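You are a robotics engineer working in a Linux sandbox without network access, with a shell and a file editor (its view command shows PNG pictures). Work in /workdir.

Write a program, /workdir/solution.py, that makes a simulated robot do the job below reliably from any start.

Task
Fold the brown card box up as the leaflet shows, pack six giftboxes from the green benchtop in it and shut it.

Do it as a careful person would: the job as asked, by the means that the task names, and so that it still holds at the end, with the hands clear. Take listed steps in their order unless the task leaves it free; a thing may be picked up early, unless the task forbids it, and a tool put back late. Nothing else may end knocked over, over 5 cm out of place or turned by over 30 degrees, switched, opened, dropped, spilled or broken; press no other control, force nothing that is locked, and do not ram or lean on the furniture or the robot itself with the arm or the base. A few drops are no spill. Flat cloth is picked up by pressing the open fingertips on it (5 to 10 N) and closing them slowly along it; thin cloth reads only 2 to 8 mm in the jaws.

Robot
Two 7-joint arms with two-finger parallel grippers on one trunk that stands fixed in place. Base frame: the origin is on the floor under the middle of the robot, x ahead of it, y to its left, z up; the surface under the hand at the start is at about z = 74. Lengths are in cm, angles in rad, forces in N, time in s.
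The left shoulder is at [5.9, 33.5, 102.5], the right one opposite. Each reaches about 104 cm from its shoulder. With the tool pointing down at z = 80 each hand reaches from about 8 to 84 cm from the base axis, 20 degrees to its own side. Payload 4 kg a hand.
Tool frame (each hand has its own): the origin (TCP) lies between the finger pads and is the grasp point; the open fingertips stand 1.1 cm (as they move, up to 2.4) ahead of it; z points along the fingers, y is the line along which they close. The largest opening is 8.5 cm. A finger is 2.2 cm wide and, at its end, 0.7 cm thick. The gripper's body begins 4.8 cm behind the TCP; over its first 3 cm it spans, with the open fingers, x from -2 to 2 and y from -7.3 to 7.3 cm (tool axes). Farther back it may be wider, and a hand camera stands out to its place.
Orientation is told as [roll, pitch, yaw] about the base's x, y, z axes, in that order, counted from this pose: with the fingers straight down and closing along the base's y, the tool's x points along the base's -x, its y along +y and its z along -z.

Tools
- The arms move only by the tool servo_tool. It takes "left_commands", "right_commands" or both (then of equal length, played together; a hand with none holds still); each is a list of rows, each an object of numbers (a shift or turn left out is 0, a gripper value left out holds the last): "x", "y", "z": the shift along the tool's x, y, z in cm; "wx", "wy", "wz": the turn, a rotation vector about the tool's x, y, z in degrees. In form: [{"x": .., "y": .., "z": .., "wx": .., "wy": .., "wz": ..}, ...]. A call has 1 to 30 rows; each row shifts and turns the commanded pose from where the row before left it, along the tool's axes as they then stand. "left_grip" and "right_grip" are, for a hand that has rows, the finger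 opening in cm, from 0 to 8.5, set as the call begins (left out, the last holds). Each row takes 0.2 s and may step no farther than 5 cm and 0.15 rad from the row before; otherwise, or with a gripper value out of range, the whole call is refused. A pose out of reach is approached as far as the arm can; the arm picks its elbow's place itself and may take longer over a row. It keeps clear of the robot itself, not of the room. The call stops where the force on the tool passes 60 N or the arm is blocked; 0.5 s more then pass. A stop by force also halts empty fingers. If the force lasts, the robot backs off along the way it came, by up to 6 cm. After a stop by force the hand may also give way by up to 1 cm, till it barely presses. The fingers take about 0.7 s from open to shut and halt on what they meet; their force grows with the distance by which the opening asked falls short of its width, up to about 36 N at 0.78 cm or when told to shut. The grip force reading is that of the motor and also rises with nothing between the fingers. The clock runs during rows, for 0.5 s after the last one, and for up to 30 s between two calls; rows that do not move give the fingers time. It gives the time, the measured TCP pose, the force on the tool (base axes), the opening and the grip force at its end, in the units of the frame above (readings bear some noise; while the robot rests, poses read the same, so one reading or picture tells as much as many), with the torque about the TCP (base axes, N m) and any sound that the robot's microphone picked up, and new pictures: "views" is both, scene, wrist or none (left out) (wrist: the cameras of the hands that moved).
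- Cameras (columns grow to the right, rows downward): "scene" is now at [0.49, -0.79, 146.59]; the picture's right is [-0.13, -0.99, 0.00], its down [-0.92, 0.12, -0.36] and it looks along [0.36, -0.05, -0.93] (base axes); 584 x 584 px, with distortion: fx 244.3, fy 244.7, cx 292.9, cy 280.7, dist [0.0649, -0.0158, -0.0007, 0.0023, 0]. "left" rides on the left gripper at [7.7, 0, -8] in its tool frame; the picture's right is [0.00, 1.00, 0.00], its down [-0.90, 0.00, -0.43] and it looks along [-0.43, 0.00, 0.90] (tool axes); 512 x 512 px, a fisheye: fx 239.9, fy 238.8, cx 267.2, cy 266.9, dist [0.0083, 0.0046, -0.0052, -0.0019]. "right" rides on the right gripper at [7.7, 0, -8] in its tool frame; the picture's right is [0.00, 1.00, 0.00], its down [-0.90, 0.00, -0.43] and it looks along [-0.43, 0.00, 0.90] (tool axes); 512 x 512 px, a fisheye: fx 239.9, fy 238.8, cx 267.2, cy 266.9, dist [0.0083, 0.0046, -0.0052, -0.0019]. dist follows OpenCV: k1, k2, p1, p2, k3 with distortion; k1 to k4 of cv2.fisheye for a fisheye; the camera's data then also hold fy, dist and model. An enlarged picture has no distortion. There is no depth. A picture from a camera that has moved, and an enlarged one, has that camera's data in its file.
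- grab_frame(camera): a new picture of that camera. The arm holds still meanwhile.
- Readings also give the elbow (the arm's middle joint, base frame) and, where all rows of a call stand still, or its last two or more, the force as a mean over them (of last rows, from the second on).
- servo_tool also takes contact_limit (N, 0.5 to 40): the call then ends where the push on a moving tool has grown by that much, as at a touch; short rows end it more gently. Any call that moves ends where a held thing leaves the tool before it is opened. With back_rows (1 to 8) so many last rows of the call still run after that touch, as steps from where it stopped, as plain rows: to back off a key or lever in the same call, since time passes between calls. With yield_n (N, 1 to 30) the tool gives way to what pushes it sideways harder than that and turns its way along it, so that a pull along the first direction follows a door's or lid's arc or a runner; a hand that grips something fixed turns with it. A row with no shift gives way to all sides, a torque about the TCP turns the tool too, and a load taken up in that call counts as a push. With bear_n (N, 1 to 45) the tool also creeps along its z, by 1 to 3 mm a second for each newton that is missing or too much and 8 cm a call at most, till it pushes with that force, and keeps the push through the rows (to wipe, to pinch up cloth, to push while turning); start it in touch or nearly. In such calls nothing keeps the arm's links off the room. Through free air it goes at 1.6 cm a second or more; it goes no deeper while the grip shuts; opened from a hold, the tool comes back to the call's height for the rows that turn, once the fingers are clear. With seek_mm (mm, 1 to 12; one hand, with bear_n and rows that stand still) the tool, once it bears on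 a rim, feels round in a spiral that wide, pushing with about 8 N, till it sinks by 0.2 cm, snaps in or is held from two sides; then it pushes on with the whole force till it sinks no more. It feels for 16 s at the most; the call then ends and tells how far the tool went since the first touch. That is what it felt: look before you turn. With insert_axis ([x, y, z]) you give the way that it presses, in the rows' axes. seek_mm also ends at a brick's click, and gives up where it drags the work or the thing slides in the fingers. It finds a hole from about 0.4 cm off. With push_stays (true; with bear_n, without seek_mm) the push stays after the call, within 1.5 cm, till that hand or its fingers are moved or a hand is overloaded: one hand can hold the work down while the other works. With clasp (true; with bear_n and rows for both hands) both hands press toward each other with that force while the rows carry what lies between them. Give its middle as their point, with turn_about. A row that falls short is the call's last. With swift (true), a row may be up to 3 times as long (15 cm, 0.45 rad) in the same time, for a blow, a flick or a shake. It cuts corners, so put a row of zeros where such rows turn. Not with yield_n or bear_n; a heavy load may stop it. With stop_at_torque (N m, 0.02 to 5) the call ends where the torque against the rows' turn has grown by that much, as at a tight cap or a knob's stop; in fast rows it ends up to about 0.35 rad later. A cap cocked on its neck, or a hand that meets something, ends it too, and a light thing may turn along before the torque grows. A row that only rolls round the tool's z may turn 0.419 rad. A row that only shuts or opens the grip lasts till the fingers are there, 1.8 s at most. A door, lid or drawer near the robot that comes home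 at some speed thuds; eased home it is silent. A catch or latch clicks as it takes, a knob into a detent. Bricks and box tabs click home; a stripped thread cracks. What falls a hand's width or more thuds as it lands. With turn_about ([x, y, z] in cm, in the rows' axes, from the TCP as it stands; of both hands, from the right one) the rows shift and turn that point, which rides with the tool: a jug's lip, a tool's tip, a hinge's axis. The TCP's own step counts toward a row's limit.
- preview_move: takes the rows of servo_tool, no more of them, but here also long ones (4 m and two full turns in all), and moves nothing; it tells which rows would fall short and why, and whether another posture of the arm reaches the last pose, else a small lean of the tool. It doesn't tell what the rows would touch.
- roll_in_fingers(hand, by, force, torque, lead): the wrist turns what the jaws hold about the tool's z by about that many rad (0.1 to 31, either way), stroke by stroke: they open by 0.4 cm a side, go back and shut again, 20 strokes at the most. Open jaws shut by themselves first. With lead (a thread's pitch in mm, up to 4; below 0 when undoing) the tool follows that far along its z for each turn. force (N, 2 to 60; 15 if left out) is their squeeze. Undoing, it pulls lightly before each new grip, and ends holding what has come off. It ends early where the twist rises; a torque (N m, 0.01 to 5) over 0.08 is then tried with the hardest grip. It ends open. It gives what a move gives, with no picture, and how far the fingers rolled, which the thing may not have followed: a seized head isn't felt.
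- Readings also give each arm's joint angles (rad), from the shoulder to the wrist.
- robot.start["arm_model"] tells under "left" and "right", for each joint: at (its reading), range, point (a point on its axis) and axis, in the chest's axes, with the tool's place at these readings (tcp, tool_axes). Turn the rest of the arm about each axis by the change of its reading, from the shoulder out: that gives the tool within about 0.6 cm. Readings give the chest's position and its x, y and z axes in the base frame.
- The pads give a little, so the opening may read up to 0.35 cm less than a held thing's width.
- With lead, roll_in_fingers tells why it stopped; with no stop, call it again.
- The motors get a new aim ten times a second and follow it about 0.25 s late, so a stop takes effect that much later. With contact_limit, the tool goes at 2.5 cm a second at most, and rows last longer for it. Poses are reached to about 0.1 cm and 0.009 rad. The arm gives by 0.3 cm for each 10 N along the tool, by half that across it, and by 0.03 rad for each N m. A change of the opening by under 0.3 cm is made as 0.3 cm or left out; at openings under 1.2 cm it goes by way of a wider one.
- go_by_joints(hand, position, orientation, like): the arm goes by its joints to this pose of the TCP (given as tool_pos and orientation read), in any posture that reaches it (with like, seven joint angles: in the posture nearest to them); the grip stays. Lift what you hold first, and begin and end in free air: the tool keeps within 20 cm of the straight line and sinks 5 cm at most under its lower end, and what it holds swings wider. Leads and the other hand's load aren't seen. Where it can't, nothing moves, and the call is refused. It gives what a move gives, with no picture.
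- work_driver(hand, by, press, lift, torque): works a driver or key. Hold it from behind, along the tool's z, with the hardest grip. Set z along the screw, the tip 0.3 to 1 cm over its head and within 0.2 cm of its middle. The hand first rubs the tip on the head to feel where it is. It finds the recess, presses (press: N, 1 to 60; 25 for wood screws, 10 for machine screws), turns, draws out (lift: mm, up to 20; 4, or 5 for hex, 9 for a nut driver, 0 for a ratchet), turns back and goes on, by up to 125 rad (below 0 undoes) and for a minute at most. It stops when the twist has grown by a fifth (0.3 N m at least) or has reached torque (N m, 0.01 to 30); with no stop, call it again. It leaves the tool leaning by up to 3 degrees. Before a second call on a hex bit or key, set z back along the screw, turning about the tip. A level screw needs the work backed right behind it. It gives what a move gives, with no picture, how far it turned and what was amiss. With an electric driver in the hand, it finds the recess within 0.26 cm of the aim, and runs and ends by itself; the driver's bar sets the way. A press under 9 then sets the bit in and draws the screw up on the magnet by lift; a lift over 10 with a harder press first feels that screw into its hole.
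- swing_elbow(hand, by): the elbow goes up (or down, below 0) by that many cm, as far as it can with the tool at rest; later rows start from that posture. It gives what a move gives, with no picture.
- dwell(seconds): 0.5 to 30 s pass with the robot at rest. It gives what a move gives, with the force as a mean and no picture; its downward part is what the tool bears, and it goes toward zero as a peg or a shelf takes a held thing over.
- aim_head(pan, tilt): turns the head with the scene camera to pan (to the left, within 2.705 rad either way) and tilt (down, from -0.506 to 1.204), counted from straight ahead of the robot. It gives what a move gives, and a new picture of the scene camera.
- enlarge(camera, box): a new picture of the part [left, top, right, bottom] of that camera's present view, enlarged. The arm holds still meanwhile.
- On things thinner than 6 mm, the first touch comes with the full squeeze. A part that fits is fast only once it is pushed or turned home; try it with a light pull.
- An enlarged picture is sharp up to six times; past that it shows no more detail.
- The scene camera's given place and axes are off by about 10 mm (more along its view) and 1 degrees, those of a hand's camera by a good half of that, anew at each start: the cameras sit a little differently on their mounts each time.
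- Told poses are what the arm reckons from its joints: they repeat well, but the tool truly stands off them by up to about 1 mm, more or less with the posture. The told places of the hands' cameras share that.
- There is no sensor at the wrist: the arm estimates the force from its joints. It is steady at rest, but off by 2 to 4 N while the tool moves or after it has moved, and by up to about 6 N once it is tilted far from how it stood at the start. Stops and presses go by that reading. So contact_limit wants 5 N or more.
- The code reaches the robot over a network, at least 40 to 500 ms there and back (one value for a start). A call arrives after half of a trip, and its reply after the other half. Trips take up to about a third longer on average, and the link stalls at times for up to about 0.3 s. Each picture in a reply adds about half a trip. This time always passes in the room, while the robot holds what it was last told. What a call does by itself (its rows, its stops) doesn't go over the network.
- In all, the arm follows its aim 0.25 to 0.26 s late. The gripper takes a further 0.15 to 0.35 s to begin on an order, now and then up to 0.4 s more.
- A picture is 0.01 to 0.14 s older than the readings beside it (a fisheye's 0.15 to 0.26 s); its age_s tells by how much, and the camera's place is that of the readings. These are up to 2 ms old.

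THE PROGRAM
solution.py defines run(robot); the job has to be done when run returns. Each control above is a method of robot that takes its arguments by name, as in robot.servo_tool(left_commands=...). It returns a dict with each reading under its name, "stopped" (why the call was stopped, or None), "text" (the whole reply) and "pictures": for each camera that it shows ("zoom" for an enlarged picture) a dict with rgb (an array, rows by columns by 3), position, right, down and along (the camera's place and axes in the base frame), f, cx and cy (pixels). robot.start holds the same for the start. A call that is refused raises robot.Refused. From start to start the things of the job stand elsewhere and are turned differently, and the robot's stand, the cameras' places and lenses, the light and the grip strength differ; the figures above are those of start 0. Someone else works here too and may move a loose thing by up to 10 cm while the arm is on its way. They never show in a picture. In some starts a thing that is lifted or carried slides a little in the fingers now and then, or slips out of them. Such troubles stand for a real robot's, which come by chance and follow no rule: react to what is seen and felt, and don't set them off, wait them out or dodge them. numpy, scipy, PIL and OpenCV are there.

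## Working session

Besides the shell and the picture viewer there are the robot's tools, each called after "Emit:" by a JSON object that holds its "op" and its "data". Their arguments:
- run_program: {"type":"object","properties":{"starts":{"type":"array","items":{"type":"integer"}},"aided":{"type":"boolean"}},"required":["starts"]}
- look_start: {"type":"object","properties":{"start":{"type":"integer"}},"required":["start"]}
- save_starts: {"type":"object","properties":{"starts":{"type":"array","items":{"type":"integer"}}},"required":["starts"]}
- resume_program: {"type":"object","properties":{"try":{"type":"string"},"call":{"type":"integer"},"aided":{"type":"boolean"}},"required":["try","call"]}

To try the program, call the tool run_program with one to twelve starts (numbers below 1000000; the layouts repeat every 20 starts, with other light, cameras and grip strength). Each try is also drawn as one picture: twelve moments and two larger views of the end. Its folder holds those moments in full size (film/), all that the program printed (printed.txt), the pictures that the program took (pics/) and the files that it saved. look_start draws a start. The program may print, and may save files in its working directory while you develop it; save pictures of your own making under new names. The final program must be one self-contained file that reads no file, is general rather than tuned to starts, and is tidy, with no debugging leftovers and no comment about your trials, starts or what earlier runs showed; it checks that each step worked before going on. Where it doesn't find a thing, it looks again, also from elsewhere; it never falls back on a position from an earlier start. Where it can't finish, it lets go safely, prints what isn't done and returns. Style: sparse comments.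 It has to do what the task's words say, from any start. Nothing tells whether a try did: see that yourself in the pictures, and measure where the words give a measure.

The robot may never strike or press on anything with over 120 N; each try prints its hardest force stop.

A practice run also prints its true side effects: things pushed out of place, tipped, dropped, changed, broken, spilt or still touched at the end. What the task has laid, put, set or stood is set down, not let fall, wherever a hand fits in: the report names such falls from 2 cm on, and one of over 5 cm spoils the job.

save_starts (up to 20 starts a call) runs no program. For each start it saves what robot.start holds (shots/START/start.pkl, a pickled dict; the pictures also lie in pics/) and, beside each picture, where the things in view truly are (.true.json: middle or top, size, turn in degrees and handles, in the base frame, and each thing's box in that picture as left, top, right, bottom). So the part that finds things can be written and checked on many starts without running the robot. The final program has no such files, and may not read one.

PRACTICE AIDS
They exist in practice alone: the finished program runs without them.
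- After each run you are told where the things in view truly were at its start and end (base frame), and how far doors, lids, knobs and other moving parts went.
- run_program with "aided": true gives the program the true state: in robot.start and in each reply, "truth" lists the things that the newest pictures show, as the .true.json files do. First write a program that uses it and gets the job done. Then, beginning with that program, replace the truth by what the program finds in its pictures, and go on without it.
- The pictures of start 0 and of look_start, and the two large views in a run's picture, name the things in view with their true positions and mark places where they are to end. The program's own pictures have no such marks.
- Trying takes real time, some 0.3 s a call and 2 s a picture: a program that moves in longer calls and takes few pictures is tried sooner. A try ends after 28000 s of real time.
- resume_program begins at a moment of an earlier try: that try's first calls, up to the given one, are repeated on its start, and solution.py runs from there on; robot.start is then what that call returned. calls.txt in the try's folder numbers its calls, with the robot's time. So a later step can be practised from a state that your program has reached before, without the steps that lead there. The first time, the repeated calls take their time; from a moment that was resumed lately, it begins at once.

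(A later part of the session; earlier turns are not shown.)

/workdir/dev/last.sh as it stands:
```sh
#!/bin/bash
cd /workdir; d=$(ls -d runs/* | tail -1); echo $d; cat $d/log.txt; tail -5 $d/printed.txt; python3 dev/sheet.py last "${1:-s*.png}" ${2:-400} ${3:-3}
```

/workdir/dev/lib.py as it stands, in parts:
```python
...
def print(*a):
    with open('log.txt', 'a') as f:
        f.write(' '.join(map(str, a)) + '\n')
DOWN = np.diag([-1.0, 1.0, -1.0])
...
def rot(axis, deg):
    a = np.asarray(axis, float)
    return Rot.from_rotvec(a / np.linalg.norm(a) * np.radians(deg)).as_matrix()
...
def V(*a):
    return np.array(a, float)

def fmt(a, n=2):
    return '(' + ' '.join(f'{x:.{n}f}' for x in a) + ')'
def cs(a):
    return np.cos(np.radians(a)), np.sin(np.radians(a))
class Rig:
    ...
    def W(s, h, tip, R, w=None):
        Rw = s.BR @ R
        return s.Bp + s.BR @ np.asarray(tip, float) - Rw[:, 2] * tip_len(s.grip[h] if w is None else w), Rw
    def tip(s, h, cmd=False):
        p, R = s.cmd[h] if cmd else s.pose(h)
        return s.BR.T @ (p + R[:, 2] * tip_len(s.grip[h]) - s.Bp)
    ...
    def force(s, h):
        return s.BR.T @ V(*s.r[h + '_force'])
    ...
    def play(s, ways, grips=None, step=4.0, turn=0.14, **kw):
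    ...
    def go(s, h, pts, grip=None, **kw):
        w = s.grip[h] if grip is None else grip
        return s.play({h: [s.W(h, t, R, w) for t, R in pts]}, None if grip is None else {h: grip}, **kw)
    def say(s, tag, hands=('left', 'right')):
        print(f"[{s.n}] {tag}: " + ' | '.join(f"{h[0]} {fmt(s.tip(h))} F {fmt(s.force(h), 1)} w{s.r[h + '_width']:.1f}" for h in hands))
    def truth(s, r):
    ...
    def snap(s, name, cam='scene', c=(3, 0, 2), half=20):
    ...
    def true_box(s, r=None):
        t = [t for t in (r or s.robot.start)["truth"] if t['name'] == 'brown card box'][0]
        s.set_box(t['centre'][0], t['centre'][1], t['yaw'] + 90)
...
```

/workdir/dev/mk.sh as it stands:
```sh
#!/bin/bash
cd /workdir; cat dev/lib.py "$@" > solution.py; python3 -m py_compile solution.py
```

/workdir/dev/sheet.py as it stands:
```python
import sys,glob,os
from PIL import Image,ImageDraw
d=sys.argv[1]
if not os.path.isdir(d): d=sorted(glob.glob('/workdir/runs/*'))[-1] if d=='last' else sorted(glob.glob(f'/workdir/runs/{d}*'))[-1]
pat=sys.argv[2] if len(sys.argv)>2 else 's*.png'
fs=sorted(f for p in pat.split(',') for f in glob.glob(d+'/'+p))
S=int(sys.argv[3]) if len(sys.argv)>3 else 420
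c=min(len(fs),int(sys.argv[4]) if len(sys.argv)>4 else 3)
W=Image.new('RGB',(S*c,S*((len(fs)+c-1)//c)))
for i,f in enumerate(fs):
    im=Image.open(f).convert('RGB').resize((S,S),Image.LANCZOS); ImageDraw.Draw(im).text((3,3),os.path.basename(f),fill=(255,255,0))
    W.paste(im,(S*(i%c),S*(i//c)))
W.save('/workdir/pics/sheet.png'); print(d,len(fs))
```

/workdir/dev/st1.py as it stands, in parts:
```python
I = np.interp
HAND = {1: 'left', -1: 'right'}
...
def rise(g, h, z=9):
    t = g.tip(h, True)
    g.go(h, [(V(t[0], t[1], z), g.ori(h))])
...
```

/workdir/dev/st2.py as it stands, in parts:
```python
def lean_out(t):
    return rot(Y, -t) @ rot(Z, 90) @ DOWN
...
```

```bash
cd /workdir; dev/last.sh 's01[5-9]*.png' 500 3
```

```text
runs/027_start0
[1] up: l (-6.87 0.07 6.85) F (-0.0 1.0 -0.8) w2.5
[2] up: l (-6.54 0.12 5.82) F (-0.1 0.4 0.5) w0.0
[3] z4.4: l (-6.50 0.08 4.31) F (0.8 1.0 2.8) w0.0
['t: 298.4'] ["left joints allow a turn about the tool's z of"]
[4] c: S:?/88 EF:?/90 EB:89/87 F:89/79/100 
   SOUND ['heard: click, click']
[5] z4.0: l (-6.49 0.08 4.26) F (0.1 2.5 11.3) w0.0
['t: 300.2', 'heard: click, click'] ["left joints allow a turn about the tool's z of", 'heard']
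[6] c: S:?/88 EF:?/90 EB:89/87 F:89/81/98 
[7] z3.7: l (-6.42 0.08 4.22) F (-0.5 3.9 17.5) w0.0
['t: 301.8'] ["left joints allow a turn about the tool's z of"]
[8] c: S:?/88 EF:?/90 EB:89/87 F:90/83/96 
[9] z3.4: l (-6.39 0.09 4.17) F (0.2 4.2 20.8) w0.0
['t: 303.4'] ["left joints allow a turn about the tool's z of"]
[10] c: S:?/89 EF:?/90 EB:89/87 F:90/87/92 
[11] z3.1: l (-6.35 0.09 4.15) F (-0.4 4.8 26.2) w0.0
['t: 305.0'] ["left joints allow a turn about the tool's z of"]
[12] c: S:?/89 EF:?/91 EB:89/87 F:91/90/89 
[13] z2.8: l (-6.34 0.08 4.13) F (-0.2 5.9 32.7) w0.0
['t: 306.6'] ["left joints allow a turn about the tool's z of"]
[14] c: S:?/89 EF:?/91 EB:89/87 F:91/92/87 
[16] c: S:?/90 EF:?/90 EB:89/87 F:89/93/86 
[17] c: S:?/90 EF:?/90 EB:89/87 F:89/93/86 
19 BOX (-0.2 -0.3 0.1) dyaw -0 tilt 0 S:90/90 EB:89/87 F:89/93/86 
[20] all: BOX (-0.2 -0.3 0.1) dyaw -0 tilt 0 S:90/90 EB:89/87 F:89/93/86 
/workdir/runs/027_start0 2
```

```bash
cd /workdir
cat > dev/st3.py <<'EOF'
def press(g, h, u, v, R, N=36):
    g.go(h, [((u, v, 9), R), ((u, v, 1.0), R), ((u, v, 1.0), R)], grip=0)
    F0 = g.force(h)
    p = V(u, v, -0.1)
    g.go(h, [(p, R)] * 2, step=0.4)
    F = g.force(h) - F0
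    k = np.clip(N / max(F[2], 5), 1, 3)
    p = p + V(0.04 * F[0] * k, 0.04 * F[1] * k, -0.04 * (N - F[2]))
    g.go(h, [(p, R)] * 2, step=0.3)
    F2 = g.force(h) - F0
    p = p + V(0.04 * F2[0], 0.04 * F2[1], -0.04 * (N - F2[2]))
    g.go(h, [(p, R)] * 2, step=0.3)
    print('hold', fmt(F, 1), fmt(F2, 1), fmt(g.force(h) - F0, 1), fmt(p), fmt(g.tip(h)))
def fold_flat(g, h, P, out, R0, L, top, N=15):
    ax = np.cross(Z, out)
    def Rt(t):
        return rot(ax, t) @ R0
    def arc(a, r, tilt, N=0, dz=0):
        c, s = cs(a); R = Rt(tilt); y = R[:, 1] * np.sign(R[:, 1] @ out)
        return (P + out * (r * c + 0.125 * s - 0.06 * N * c) + Z * (0.125 + r * s - 0.125 * c - 0.03 * N * s + dz) + y * 0.6, R)
    o = lambda d, z: P + out * (L + d) + Z * z
    g.go(h, [(o(1.25, 8), R0), (o(1.25, 1), R0)], grip=0)
    g.go(h, [(o(1.05, -0.1), R0), (o(0.6 - 0.063 * N, -0.1), R0)], step=0.4); g.say('pre')
    g.go(h, [arc(a, L, I(a, [8, 30], [0, 20]), N, I(a, [0, 20, 60], [-0.1, -0.15, -0.3])) for a in np.linspace(2, 60, 28)]); g.snap('lift', h)
    R = Rt(20)
    g.go(h, [arc(45, L + 0.1, 20), (o(1.55, 1.6), R), (o(1.35, 0.35), R)], step=0.7)
    r = L - 0.6
    g.go(h, [(o(0.25, 0.35), R)] + [arc(a, r, I(a, [20, 45], [20, 30]), 0, I(a, [20, 60, 80], [-0.45, -0.3, 0])) for a in range(24, 61, 4)], step=0.4)
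    def over(a):
        c, s = cs(a); d, n = out * c + Z * s, out * s - Z * c
        R = Rt(I(a, [90, 150], [30, 10])); k = abs(n @ R[:, 1])
        return (P + Z * 0.125 + r * d + n * (0.125 + max(0.6 * k, 1.3 * k + 0.7 * (n @ R[:, 2])) - 0.3), R)
    g.go(h, [over(a) for a in np.linspace(70, top, 18)]); g.snap('top', h)
    g.robot.dwell(seconds=8); g.n += 1
    p, R = over(75)
    g.go(h, [over(a) for a in np.linspace(top, 75, 12)] + [(p + 1.5 * out, R), (p + 1.5 * out + 6 * Z, R)])
    g.snap('rest', h)
def relook(g):
    g.play({h: [g.cmd[h]] for h in g.cmd}, views='both'); print(g.n, g.truth(g.r)); g.true_box(g.r)
EOF
cat > dev/x.py <<'EOF'
def run(robot):
    g = Rig(robot); g.true_box(robot.grab_frame(camera='scene')); g.n += 1
    g.play({h: [g.W(h, (0, sg * 10.15, 9), DOWN, 3), g.W(h, (0, sg * 10.15, 1.5), DOWN, 3)] for sg, h in HAND.items()}, {'left': 3, 'right': 3})
    g.play({h: [g.W(h, (0, sg * 10.15, 1.5), DOWN, 0.25)] * 4 for sg, h in HAND.items()}, {'left': 0, 'right': 0})
    g.play({h: [g.W(h, (-12, sg * 10.15, 1.5), DOWN, 0.25)] for sg, h in HAND.items()}, step=1.5)
    g.play({h: [g.W(h, (-12, sg * 10.15, 1.8), DOWN, 3)] * 3 + [g.W(h, (-12, sg * 10.15, 9), DOWN, 3), g.W(h, (-3, sg * 17, 12), DOWN, 3)] for sg, h in HAND.items()}, {'left': 3, 'right': 3})
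    relook(g)
    press(g, 'right', 17.5, -3, rot(X, 20) @ DOWN)
    fold_flat(g, 'left', V(17.5, 9.7, 0), Y, DOWN, 3.0, 155)
    rise(g, 'right'); g.go('right', [((17.5, -15, 9), DOWN)]); relook(g)
    press(g, 'left', 17.5, 3, rot(X, -20) @ DOWN)
    fold_flat(g, 'right', V(17.5, -9.7, 0), -Y, DOWN, 3.0, 155)
    rise(g, 'left'); g.go('left', [((22, 17, 11), DOWN)]); relook(g)
    press(g, 'right', 14, -2, rot(X, 20) @ rot(Y, -20) @ DOWN, 45)
    g.go('left', [((28, 6, 11), lean_out(0))])
    fold_flat(g, 'left', V(24.34, 0, 0), X, lean_out(0), 3.05, 165, 20)
    g.go('left', [((10, 20, 14), DOWN)]); rise(g, 'right'); g.go('right', [((5, -18, 14), DOWN)]); relook(g); g.snap('all', c=(9, 0, 2))
EOF
dev/mk.sh dev/st1.py dev/st2.py dev/st3.py dev/x.py; tail -1 runs/027_start0/calls.txt
```

```text
150 316.6 s enlarge
```

Emit:
{"op": "resume_program", "data": {"try": "runs/027_start0", "call": 150, "aided": true}}

```text
start 0: the program ran to its end; ended at 473 s after 64 calls; force stops 0; side effects: none; picture: runs/028_start0/film.png
truly, at the start (base frame, cm): brown card box middle [42.2, 2.9, 74.1], turned -91.0 degrees; giftbox middle [28.6, 23.1, 74.8], turned -115.0 degrees; brown card box inside top [42.4, 2.9, 74.3], turned -91.0 degrees; giftbox middle [42.4, 23.7, 74.8], turned -90.0 degrees; giftbox middle [52.7, -21.5, 74.8], turned -63.0 degrees; giftbox middle [29.4, -20.5, 74.8], turned -96.0 degrees; giftbox middle [51.0, 22.2, 74.8], turned -61.0 degrees; giftbox middle [38.8, -16.4, 74.8], turned -116.0 degrees; brown card box right back ear middle [51.0, -9.3, 74.1], turned to 0.0 degrees (shut 90.0, open 0.0); brown card box right lid wing middle [60.0, -8.6, 74.1], turned to 0.0 degrees (shut 90.0, open 0.0); brown card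 box right side middle [42.0, -9.2, 74.1], turned to 0.0 degrees (shut 90.0, open 0.0); brown card box left back ear middle [51.5, 14.8, 74.1], turned to 0.0 degrees (shut 90.0, open 0.0); brown card box left side middle [42.5, 15.0, 74.1], turned to 0.0 degrees (shut 90.0, open 0.0); brown card box back wall middle [51.3, 2.8, 74.1], turned to -0.0 degrees (shut 90.0, open 0.0); brown card box lid middle [59.9, 2.6, 74.1], turned to 0.0 degrees (shut 90.0, open 0.0); brown card box right front ear middle [32.7, -9.0, 74.1], turned to 0.0 degrees (shut 90.0, open 0.0)
truly, at the end (base frame, cm): brown card box middle [29.0, 2.4, 74.2], turned -91.0 degrees; giftbox middle [28.6, 23.1, 74.8], turned -115.0 degrees; brown card box inside top [29.2, 2.4, 74.3], turned -91.0 degrees; giftbox middle [42.4, 23.7, 74.8], turned -90.0 degrees; giftbox middle [52.7, -21.5, 74.8], turned -63.0 degrees; giftbox middle [29.4, -20.5, 74.8], turned -96.0 degrees; giftbox middle [51.0, 22.2, 74.8], turned -61.0 degrees; giftbox middle [38.8, -16.4, 74.8], turned -116.0 degrees; brown card box left back ear middle [36.0, 10.3, 76.1], turned to 88.6 degrees (shut 90.0, open 0.0); brown card box left side middle [29.2, 12.6, 76.1], turned to 89.7 degrees (shut 90.0, open 0.0); brown card box left lid wing middle [47.2, 11.7, 75.6], turned to 94.6 degrees (shut 90.0, open 0.0); brown card box right side middle [28.9, -7.7, 76.1], turned to 89.8 degrees (shut 90.0, open 0.0); brown card box right back ear middle [35.8, -5.6, 76.1], turned to 87.3 degrees (shut 90.0, open 0.0); brown card box right lid wing middle [46.8, -7.4, 75.6], turned to 94.0 degrees (shut 90.0, open 0.0); brown card box back wall middle [38.2, 2.3, 74.2], turned to -0.0 degrees (shut 90.0, open 0.0); brown card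 box lid middle [46.7, 2.2, 74.2], turned to 0.0 degrees (shut 90.0, open 0.0)
truly, parts that move: brown card box right back ear turns from 90 (shut) to 0 (open) degrees: 0 at the start, 0 to 87.3 on the way, 87.3 at the end; brown card box right lid wing turns from 90 (shut) to 0 (open) degrees: 0 at the start, 0 to 157.9 on the way, 94 at the end; brown card box right side turns from 90 (shut) to 0 (open) degrees: 0 at the start, 0 to 89.8 on the way, 89.8 at the end; brown card box left back ear turns from 90 (shut) to 0 (open) degrees: 0 at the start, 0 to 88.6 on the way, 88.6 at the end; brown card box left side turns from 90 (shut) to 0 (open) degrees: 0 at the start, 0 to 89.7 on the way, 89.7 at the end; brown card box back wall turns from 90 (shut) to 0 (open) degrees: -0 at the start, -0.2 to -0 on the way, -0 at the end; brown card box lid turns from 90 (shut) to 0 (open) degrees: 0 at the start, 0 to 0.2 on the way, 0 at the end; brown card box right front ear turns from 90 (shut) to 0 (open) degrees: 0 at the start, 0 to 90.9 on the way, 89.5 at the end
```

```bash
cd /workdir; dev/last.sh 's*.png' 300 5
```

```text
runs/028_start0
6 BOX (-12.1 -0.0 0.2) dyaw -0 tilt 0 S:90/90 EB:89/87 
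hold (-0.4 -0.9 8.9) (-5.2 -4.9 30.0) (-2.6 -2.6 32.5) (17.25 -3.30 -1.42) (17.51 -3.05 0.23)
[12] pre: l (17.41 13.14 0.01) F (-0.5 13.0 7.5) w0.0 | r (17.52 -3.05 0.23) F (-3.9 -4.0 33.5) w0.0
[14] lift: S:90/? EB:89/87 W:40/0 
[18] top: S:90/? EB:89/87 W:158/0 
[21] rest: S:?/90 EB:89/87 W:95/0 
24 S:90/? EB:89/87 W:95/0 
hold (-1.5 2.8 10.3) (-2.7 2.2 27.9) (-2.3 2.0 33.2) (17.20 3.42 -1.45) (17.47 2.86 0.28)
[30] pre: l (17.47 2.86 0.28) F (-1.0 1.2 33.8) w0.0 | r (17.48 -13.39 -0.04) F (-0.9 -15.1 3.8) w0.0
[32] lift: S:?/90 EB:89/87 W:95/42 
[36] top: S:?/90 EB:89/87 W:95/157 
[39] rest: S:90/? EB:89/87 W:95/94 
42 S:?/90 EB:89/87 W:95/94 
hold (-2.8 -2.1 15.1) (-2.9 -4.6 35.3) (-2.8 -3.9 41.9) (13.55 -2.44 -1.68) (14.01 -2.01 0.57)
[49] pre: l (27.81 -0.06 0.12) F (17.7 -3.1 -1.5) w0.0 | r (13.96 -1.99 0.56) F (-1.8 -4.3 43.7) w0.0
[51] lift: S:?/90 EB:89/87 B:-0/0/46 W:95/94 
[55] top: S:?/90 EB:89/87 B:-0/0/167 W:95/94 
[58] rest: S:?/90 EB:89/87 B:-0/0/101 W:95/94 
62 BOX (-0.5 -0.4 0.2) dyaw -0 tilt 0 S:90/90 EB:89/87 W:95/94 
[63] all: S:90/90 EB:89/87 W:95/94 
/workdir/runs/028_start0 10
```

```bash
cd /workdir; ls; ls dev runs | tail -60
```

```text
__pycache__
dev
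pics
runs
shots
solution.py
start0
t_geo.py
t_rect.py
tools_show.py
dev:
arm.py
e1.py
e2.py
e3.py
e4.py
e5.py
fitk.py
last.sh
lib.py
mk.sh
r1.py
sheet.py
st1.py
st2.py
st2b.py
st3.py
x.py

runs:
002_start12
003_start0
004_start0
005_start0
006_start0
007_start0
008_start0
009_start0
010_start0
011_start0
012_start0
013_start0
014_start0
015_start0
016_start0
017_start0
018_start0
019_start0
020_start0
021_start0
022_start0
023_start0
024_start0
025_start0
026_start0
027_start0
028_start0
```

```bash
cd /workdir; cat dev/lib.py dev/st1.py
```

```text
import numpy as np
from scipy.spatial.transform import Rotation as Rot
from PIL import Image

np.set_printoptions(suppress=True)
def print(*a):
    with open('log.txt', 'a') as f:
        f.write(' '.join(map(str, a)) + '\n')
DOWN = np.diag([-1.0, 1.0, -1.0])
X, Y, Z = np.eye(3)
def rot(axis, deg):
    a = np.asarray(axis, float)
    return Rot.from_rotvec(a / np.linalg.norm(a) * np.radians(deg)).as_matrix()
def logr(R):
    return Rot.from_matrix(R).as_rotvec()
def tip_len(w):
    return -3.3 + np.sqrt(5.75 ** 2 - (w / 2 - 0.57) ** 2)
def V(*a):
    return np.array(a, float)

def fmt(a, n=2):
    return '(' + ' '.join(f'{x:.{n}f}' for x in a) + ')'
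def cs(a):
    return np.cos(np.radians(a)), np.sin(np.radians(a))
class Rig:
    def __init__(s, robot):
        s.robot = robot
        s.r = robot.start
        s.cmd = {h: s.pose(h) for h in ('left', 'right')}
        s.grip = {h: float(np.clip(s.r[h + '_width'], 0, 8.5)) for h in s.cmd}
        s.Bp, s.BR = V(0, 0, 74), np.eye(3)
        s.n = 0
        s.ang = {}
    def pose(s, h):
        return V(*s.r[h + '_tool_pos']), Rot.from_euler('xyz', s.r[h + '_orientation']).as_matrix() @ DOWN
    def set_box(s, x, y, yaw):
        s.Bp, s.BR = V(x, y, 74), rot(Z, yaw)
    def W(s, h, tip, R, w=None):
        Rw = s.BR @ R
        return s.Bp + s.BR @ np.asarray(tip, float) - Rw[:, 2] * tip_len(s.grip[h] if w is None else w), Rw
    def tip(s, h, cmd=False):
        p, R = s.cmd[h] if cmd else s.pose(h)
        return s.BR.T @ (p + R[:, 2] * tip_len(s.grip[h]) - s.Bp)
    def ori(s, h):
        return s.BR.T @ s.cmd[h][1]
    def force(s, h):
        return s.BR.T @ V(*s.r[h + '_force'])
    def dense(s, h, way, step, turn):
        out, (p, R) = [], s.cmd[h]
        for q, Q in way:
            w = logr(R.T @ Q)
            n = max(1, int(np.ceil(max(np.linalg.norm(q - p) / step, np.linalg.norm(w) / turn) - 1e-6)))
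            out += [(p + (q - p) * k / n, R @ Rot.from_rotvec(w * k / n).as_matrix()) for k in range(1, n + 1)]
            p, R = q, Q
        return out
    def play(s, ways, grips=None, step=4.0, turn=0.14, **kw):
        grips = grips or {}
        seq = {h: s.dense(h, w, step, turn) for h, w in ways.items()}
        n = max(map(len, seq.values()))
        for h in seq:
            seq[h] += [seq[h][-1]] * (n - len(seq[h]))
        for i in range(0, n, 30):
            args = dict(kw)
            for h, poses in seq.items():
                rows, (p, R) = [], s.cmd[h]
                for q, Q in poses[i:i + 30]:
                    rows.append(dict(zip(('x', 'y', 'z', 'wx', 'wy', 'wz'), map(float, np.r_[R.T @ (q - p), np.degrees(logr(R.T @ Q))]))))
                    p, R = q, Q
                s.cmd[h] = (p, R)
                args[h + '_commands'] = rows
                if h in grips and i == 0:
                    args[h + '_grip'] = s.grip[h] = float(grips[h])
            s.r = s.robot.servo_tool(**args)
            s.n += 1
            with open('rec.txt', 'a') as f:
                for h in s.cmd:
                    p, R = s.pose(h)
                    f.write(' '.join(map(str, [int(h == 'left'), s.grip[h], *(s.cmd[h][0] - p), *logr(s.cmd[h][1] @ R.T), *s.r[h + '_force'], *s.r[h + '_ft_torque'], *s.r[h + '_joint angles']])) + '\n')
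            sound(s)
            if s.r['stopped']:
                print('   stopped:', s.r['stopped'][:160])
                for h in seq:
                    s.cmd[h] = s.pose(h)
                return False
        return True
    def go(s, h, pts, grip=None, **kw):
        w = s.grip[h] if grip is None else grip
        return s.play({h: [s.W(h, t, R, w) for t, R in pts]}, None if grip is None else {h: grip}, **kw)
    def say(s, tag, hands=('left', 'right')):
        print(f"[{s.n}] {tag}: " + ' | '.join(f"{h[0]} {fmt(s.tip(h))} F {fmt(s.force(h), 1)} w{s.r[h + '_width']:.1f}" for h in hands))
    def truth(s, r):
        o, a = '', {}
        for t in r.get('truth', []):
            if t['name'] == 'brown card box':
                c = s.BR.T @ (V(*t['centre']) - s.Bp)
                s.tb = t
                dy = t['yaw'] + 90 - np.degrees(logr(s.BR)[2])
                if np.abs(c - V(0, 0, 0.1)).max() > 0.25 or abs(dy) > 0.5 or t['tilt']: o = f"BOX {fmt(c, 1)} dyaw {dy:.0f} tilt {t['tilt']} "
            elif 'now' in t:
                s.ang[t['name'][15:]] = a[t['name'][15:]] = t['now']
        for tag, names in (('S', ['left side', 'right side']), ('EF', ['left front ear', 'right front ear']), ('EB', ['left back ear', 'right back ear']),
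                           ('F', ['front wall', 'wall top', 'inner wall']), ('B', ['back wall', 'lid', 'lid flap']), ('W', ['left lid wing', 'right lid wing'])):
            if any(abs(a.get(n, 0)) > 0.5 for n in names):
                o += tag + ':' + '/'.join(f'{a[n]:.0f}' if n in a else '?' for n in names) + ' '
        return o
    def look(s, name, cams=('scene',)):
        r = s.play({h: [s.cmd[h]] for h in s.cmd}, views='both')
        for c in cams: Image.fromarray(s.r['pictures'][c]['rgb']).save(f's{s.n:03d}_{name}_{c}.png')
        print(f'[{s.n}] {name}:', s.truth(s.r))
    def snap(s, name, cam='scene', c=(3, 0, 2), half=20):
        if cam == 'scene':
            k = s.robot.start['pictures'].get('scene') or s.robot.grab_frame(camera='scene')['pictures']['scene']
            d = s.Bp + s.BR @ V(*c) - k['position']
            z = d @ k['along']; x = k['f'] * (d @ k['right']) / z + k['cx']; y = k['f'] * (d @ k['down']) / z + k['cy']; a = k['f'] * half / z
            r = s.robot.enlarge(camera='scene', box=[int(x - a), int(max(0, y - a)), int(x + a), int(y + a)])
            im = r['pictures']['zoom']['rgb']
        else:
            r = s.robot.grab_frame(camera=cam)
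            im = r['pictures'][cam]['rgb']
        s.n += 1
        Image.fromarray(im).save(f's{s.n:03d}_{name}.png')
        print(f'[{s.n}] {name}:', s.truth(r))
        return r
    def true_box(s, r=None):
        t = [t for t in (r or s.robot.start)["truth"] if t['name'] == 'brown card box'][0]
        s.set_box(t['centre'][0], t['centre'][1], t['yaw'] + 90)
def sound(g):
    t = [l for l in g.r['text'].split('\n') if 'sound' in l.lower() or 'click' in l.lower() or 'heard' in l.lower() or 'thud' in l.lower()]
    if t: print('   SOUND', t)
I = np.interp
HAND = {1: 'left', -1: 'right'}
def at(u, v, z):
    return V(u, v, z)
def rise(g, h, z=9):
    t = g.tip(h, True)
    g.go(h, [(V(t[0], t[1], z), g.ori(h))])
def hold(g, sg, u=0, v=4, R=None, N=34):
    R = rot(X, -20 * sg) @ DOWN if R is None else R
    h = HAND[sg]
    g.go(h, [((u, sg * v, 8), R), ((u, sg * v, 1.0), R), ((u, sg * v, 1.0), R)])
    F0 = g.force(h)
    p = V(u, sg * v, -0.1)
    g.go(h, [(p, R)] * 2, step=0.4)
    F = g.force(h) - F0
    k = np.clip(N / max(F[2], 5), 1, 3)
    p = p + V(0.055 * F[0] * k, 0.055 * F[1] * k, -0.028 * (N - F[2]))
    g.go(h, [(p, R)] * 2, step=0.3)
    F2 = g.force(h) - F0
    p = p + V(0.055 * F2[0], 0.055 * F2[1], -0.028 * (N - F2[2]))
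    g.go(h, [(p, R)] * 2, step=0.3)
    print('hold', fmt(F, 1), fmt(F2, 1), fmt(g.force(h) - F0, 1), fmt(p), fmt(g.tip(h)))
def fold_side(g, sg, top=156):
    h = HAND[sg]
    def arc(a, r, tilt, N=0, dz=0):
        c, s = cs(a)
        R = rot(X, -tilt * sg) @ DOWN
        return (V(0, sg * (10.15 + r * c + 0.125 * s - 0.06 * N * c), 0.125 + r * s - 0.125 * c - 0.03 * N * s + dz) + sg * R[:, 1] * 0.6, R)
    g.go(h, [((0, sg * 15.3, 8), DOWN), ((0, sg * 15.3, 1), DOWN)])
    g.go(h, [((0, sg * 15.1, -0.1), DOWN), ((0, sg * 13.7, -0.1), DOWN)], step=0.4)
    g.go(h, [arc(a, 3.9, I(a, [8, 30], [0, 20]), 15, I(a, [0, 20, 60], [-0.1, -0.15, -0.3])) for a in np.linspace(2, 52, 24)])
    R = arc(0, 0, 20)[1]
    g.go(h, [arc(40, 4.0, 20), ((0, sg * 15.6, 1.6), R), ((0, sg * 15.4, 0.4), R)], step=0.7)
    g.go(h, [((0, sg * 14.3, 0.4), R)] + [arc(a, I(a, [20, 60, 90], [3.3, 3.2, 3.3]), I(a, [20, 45], [20, 30]), 0, I(a, [20, 60, 80], [-0.45, -0.3, 0])) for a in range(20, 61, 4)], step=0.4)
    g.go(h, [arc(a, 3.3, I(a, [90, 130], [30, 20]), 0, I(a, [20, 60, 80], [-0.45, -0.3, 0])) for a in np.linspace(65, top, 16)])
    g.snap('top', HAND[-sg])
    g.robot.dwell(seconds=8); g.n += 1
    p, R = arc(80, 3.3, 20)
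    g.go(h, [arc(a, 3.3, 20) for a in np.linspace(top, 80, 12)] + [(p + V(0, 3 * sg, 0), R), (p + V(0, 3 * sg, 5), R)])
    g.snap('rest', h)
def fold_ear(g, sg, su, top=160, dbg=False):
    h = HAND[sg]
    def arc(a, z=0.65):
        c, s = cs(a)
        e, n = V(su * c, -sg * s, 0), V(su * s, sg * c, 0)
        return (V(su * 6.85, sg * 10.2, z) + 3.2 * e + (0.125 + 1.1 * abs(s) + 1.3 * abs(c)) * n, rot(X, sg * I(a, [90, 140], [0, 8])) @ DOWN)
    g.go(h, [arc(-22, 6.5), arc(-22)], step=2.5)
    if dbg:
        for lo in (-22, 30, 75, 120):
            hi = {-22: 30, 120: top}.get(lo, lo + 45)
            g.go(h, [arc(a) for a in np.linspace(lo, hi, 7)[1:]]); g.say(f'a{hi}', (h,)); g.snap('e', h)
    else:
        g.go(h, [arc(a) for a in np.linspace(-22, top, 22)[1:]])
    g.robot.dwell(seconds=5); g.n += 1
    g.go(h, [arc(a) for a in np.linspace(top, 65, 12)[1:]] + [arc(65, 6.5)], step=1.5)
    g.snap('rest', h)
def nudge(g, sg):
    h = HAND[sg]; R = rot(X, -15 * sg) @ DOWN
    g.go(h, [((0, sg * 13, 6.5), R), ((0, sg * 13, 3.0), R)])
    g.go(h, [((0, sg * 10.7, 3.0), R)] * 6, step=0.3); g.say('nudge', (h,)); g.snap('nudge', HAND[-sg])
    g.go(h, [((0, sg * 12.5, 3.0), R)], step=0.25); g.go(h, [((0, sg * 13, 7), R)]); g.snap('nudged', h)
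def stage1(g):
    g.play({h: [g.W(h, (0, sg * 14, 10), DOWN, 0)] for sg, h in HAND.items()}, {'left': 0, 'right': 0})
    hold(g, -1); fold_side(g, 1)
    rise(g, 'right'); g.go('right', [((0, -15.3, 9), DOWN)])
    hold(g, 1); fold_side(g, -1)
    fold_ear(g, -1, -1); fold_ear(g, -1, 1); nudge(g, -1)
    rise(g, 'left'); g.go('left', [((0, 14, 9), DOWN)])
    g.go('right', [((0, -8, 9), DOWN)], grip=0)
    hold(g, -1)
    fold_ear(g, 1, 1); fold_ear(g, 1, -1); nudge(g, 1)
    rise(g, 'right')
    g.snap('all')
    g.play({h: [g.W(h, (0, sg * 18, 14), DOWN, 0)] for sg, h in HAND.items()}, {'left': 0}, views='both')
    print(g.n, g.truth(g.r))
```

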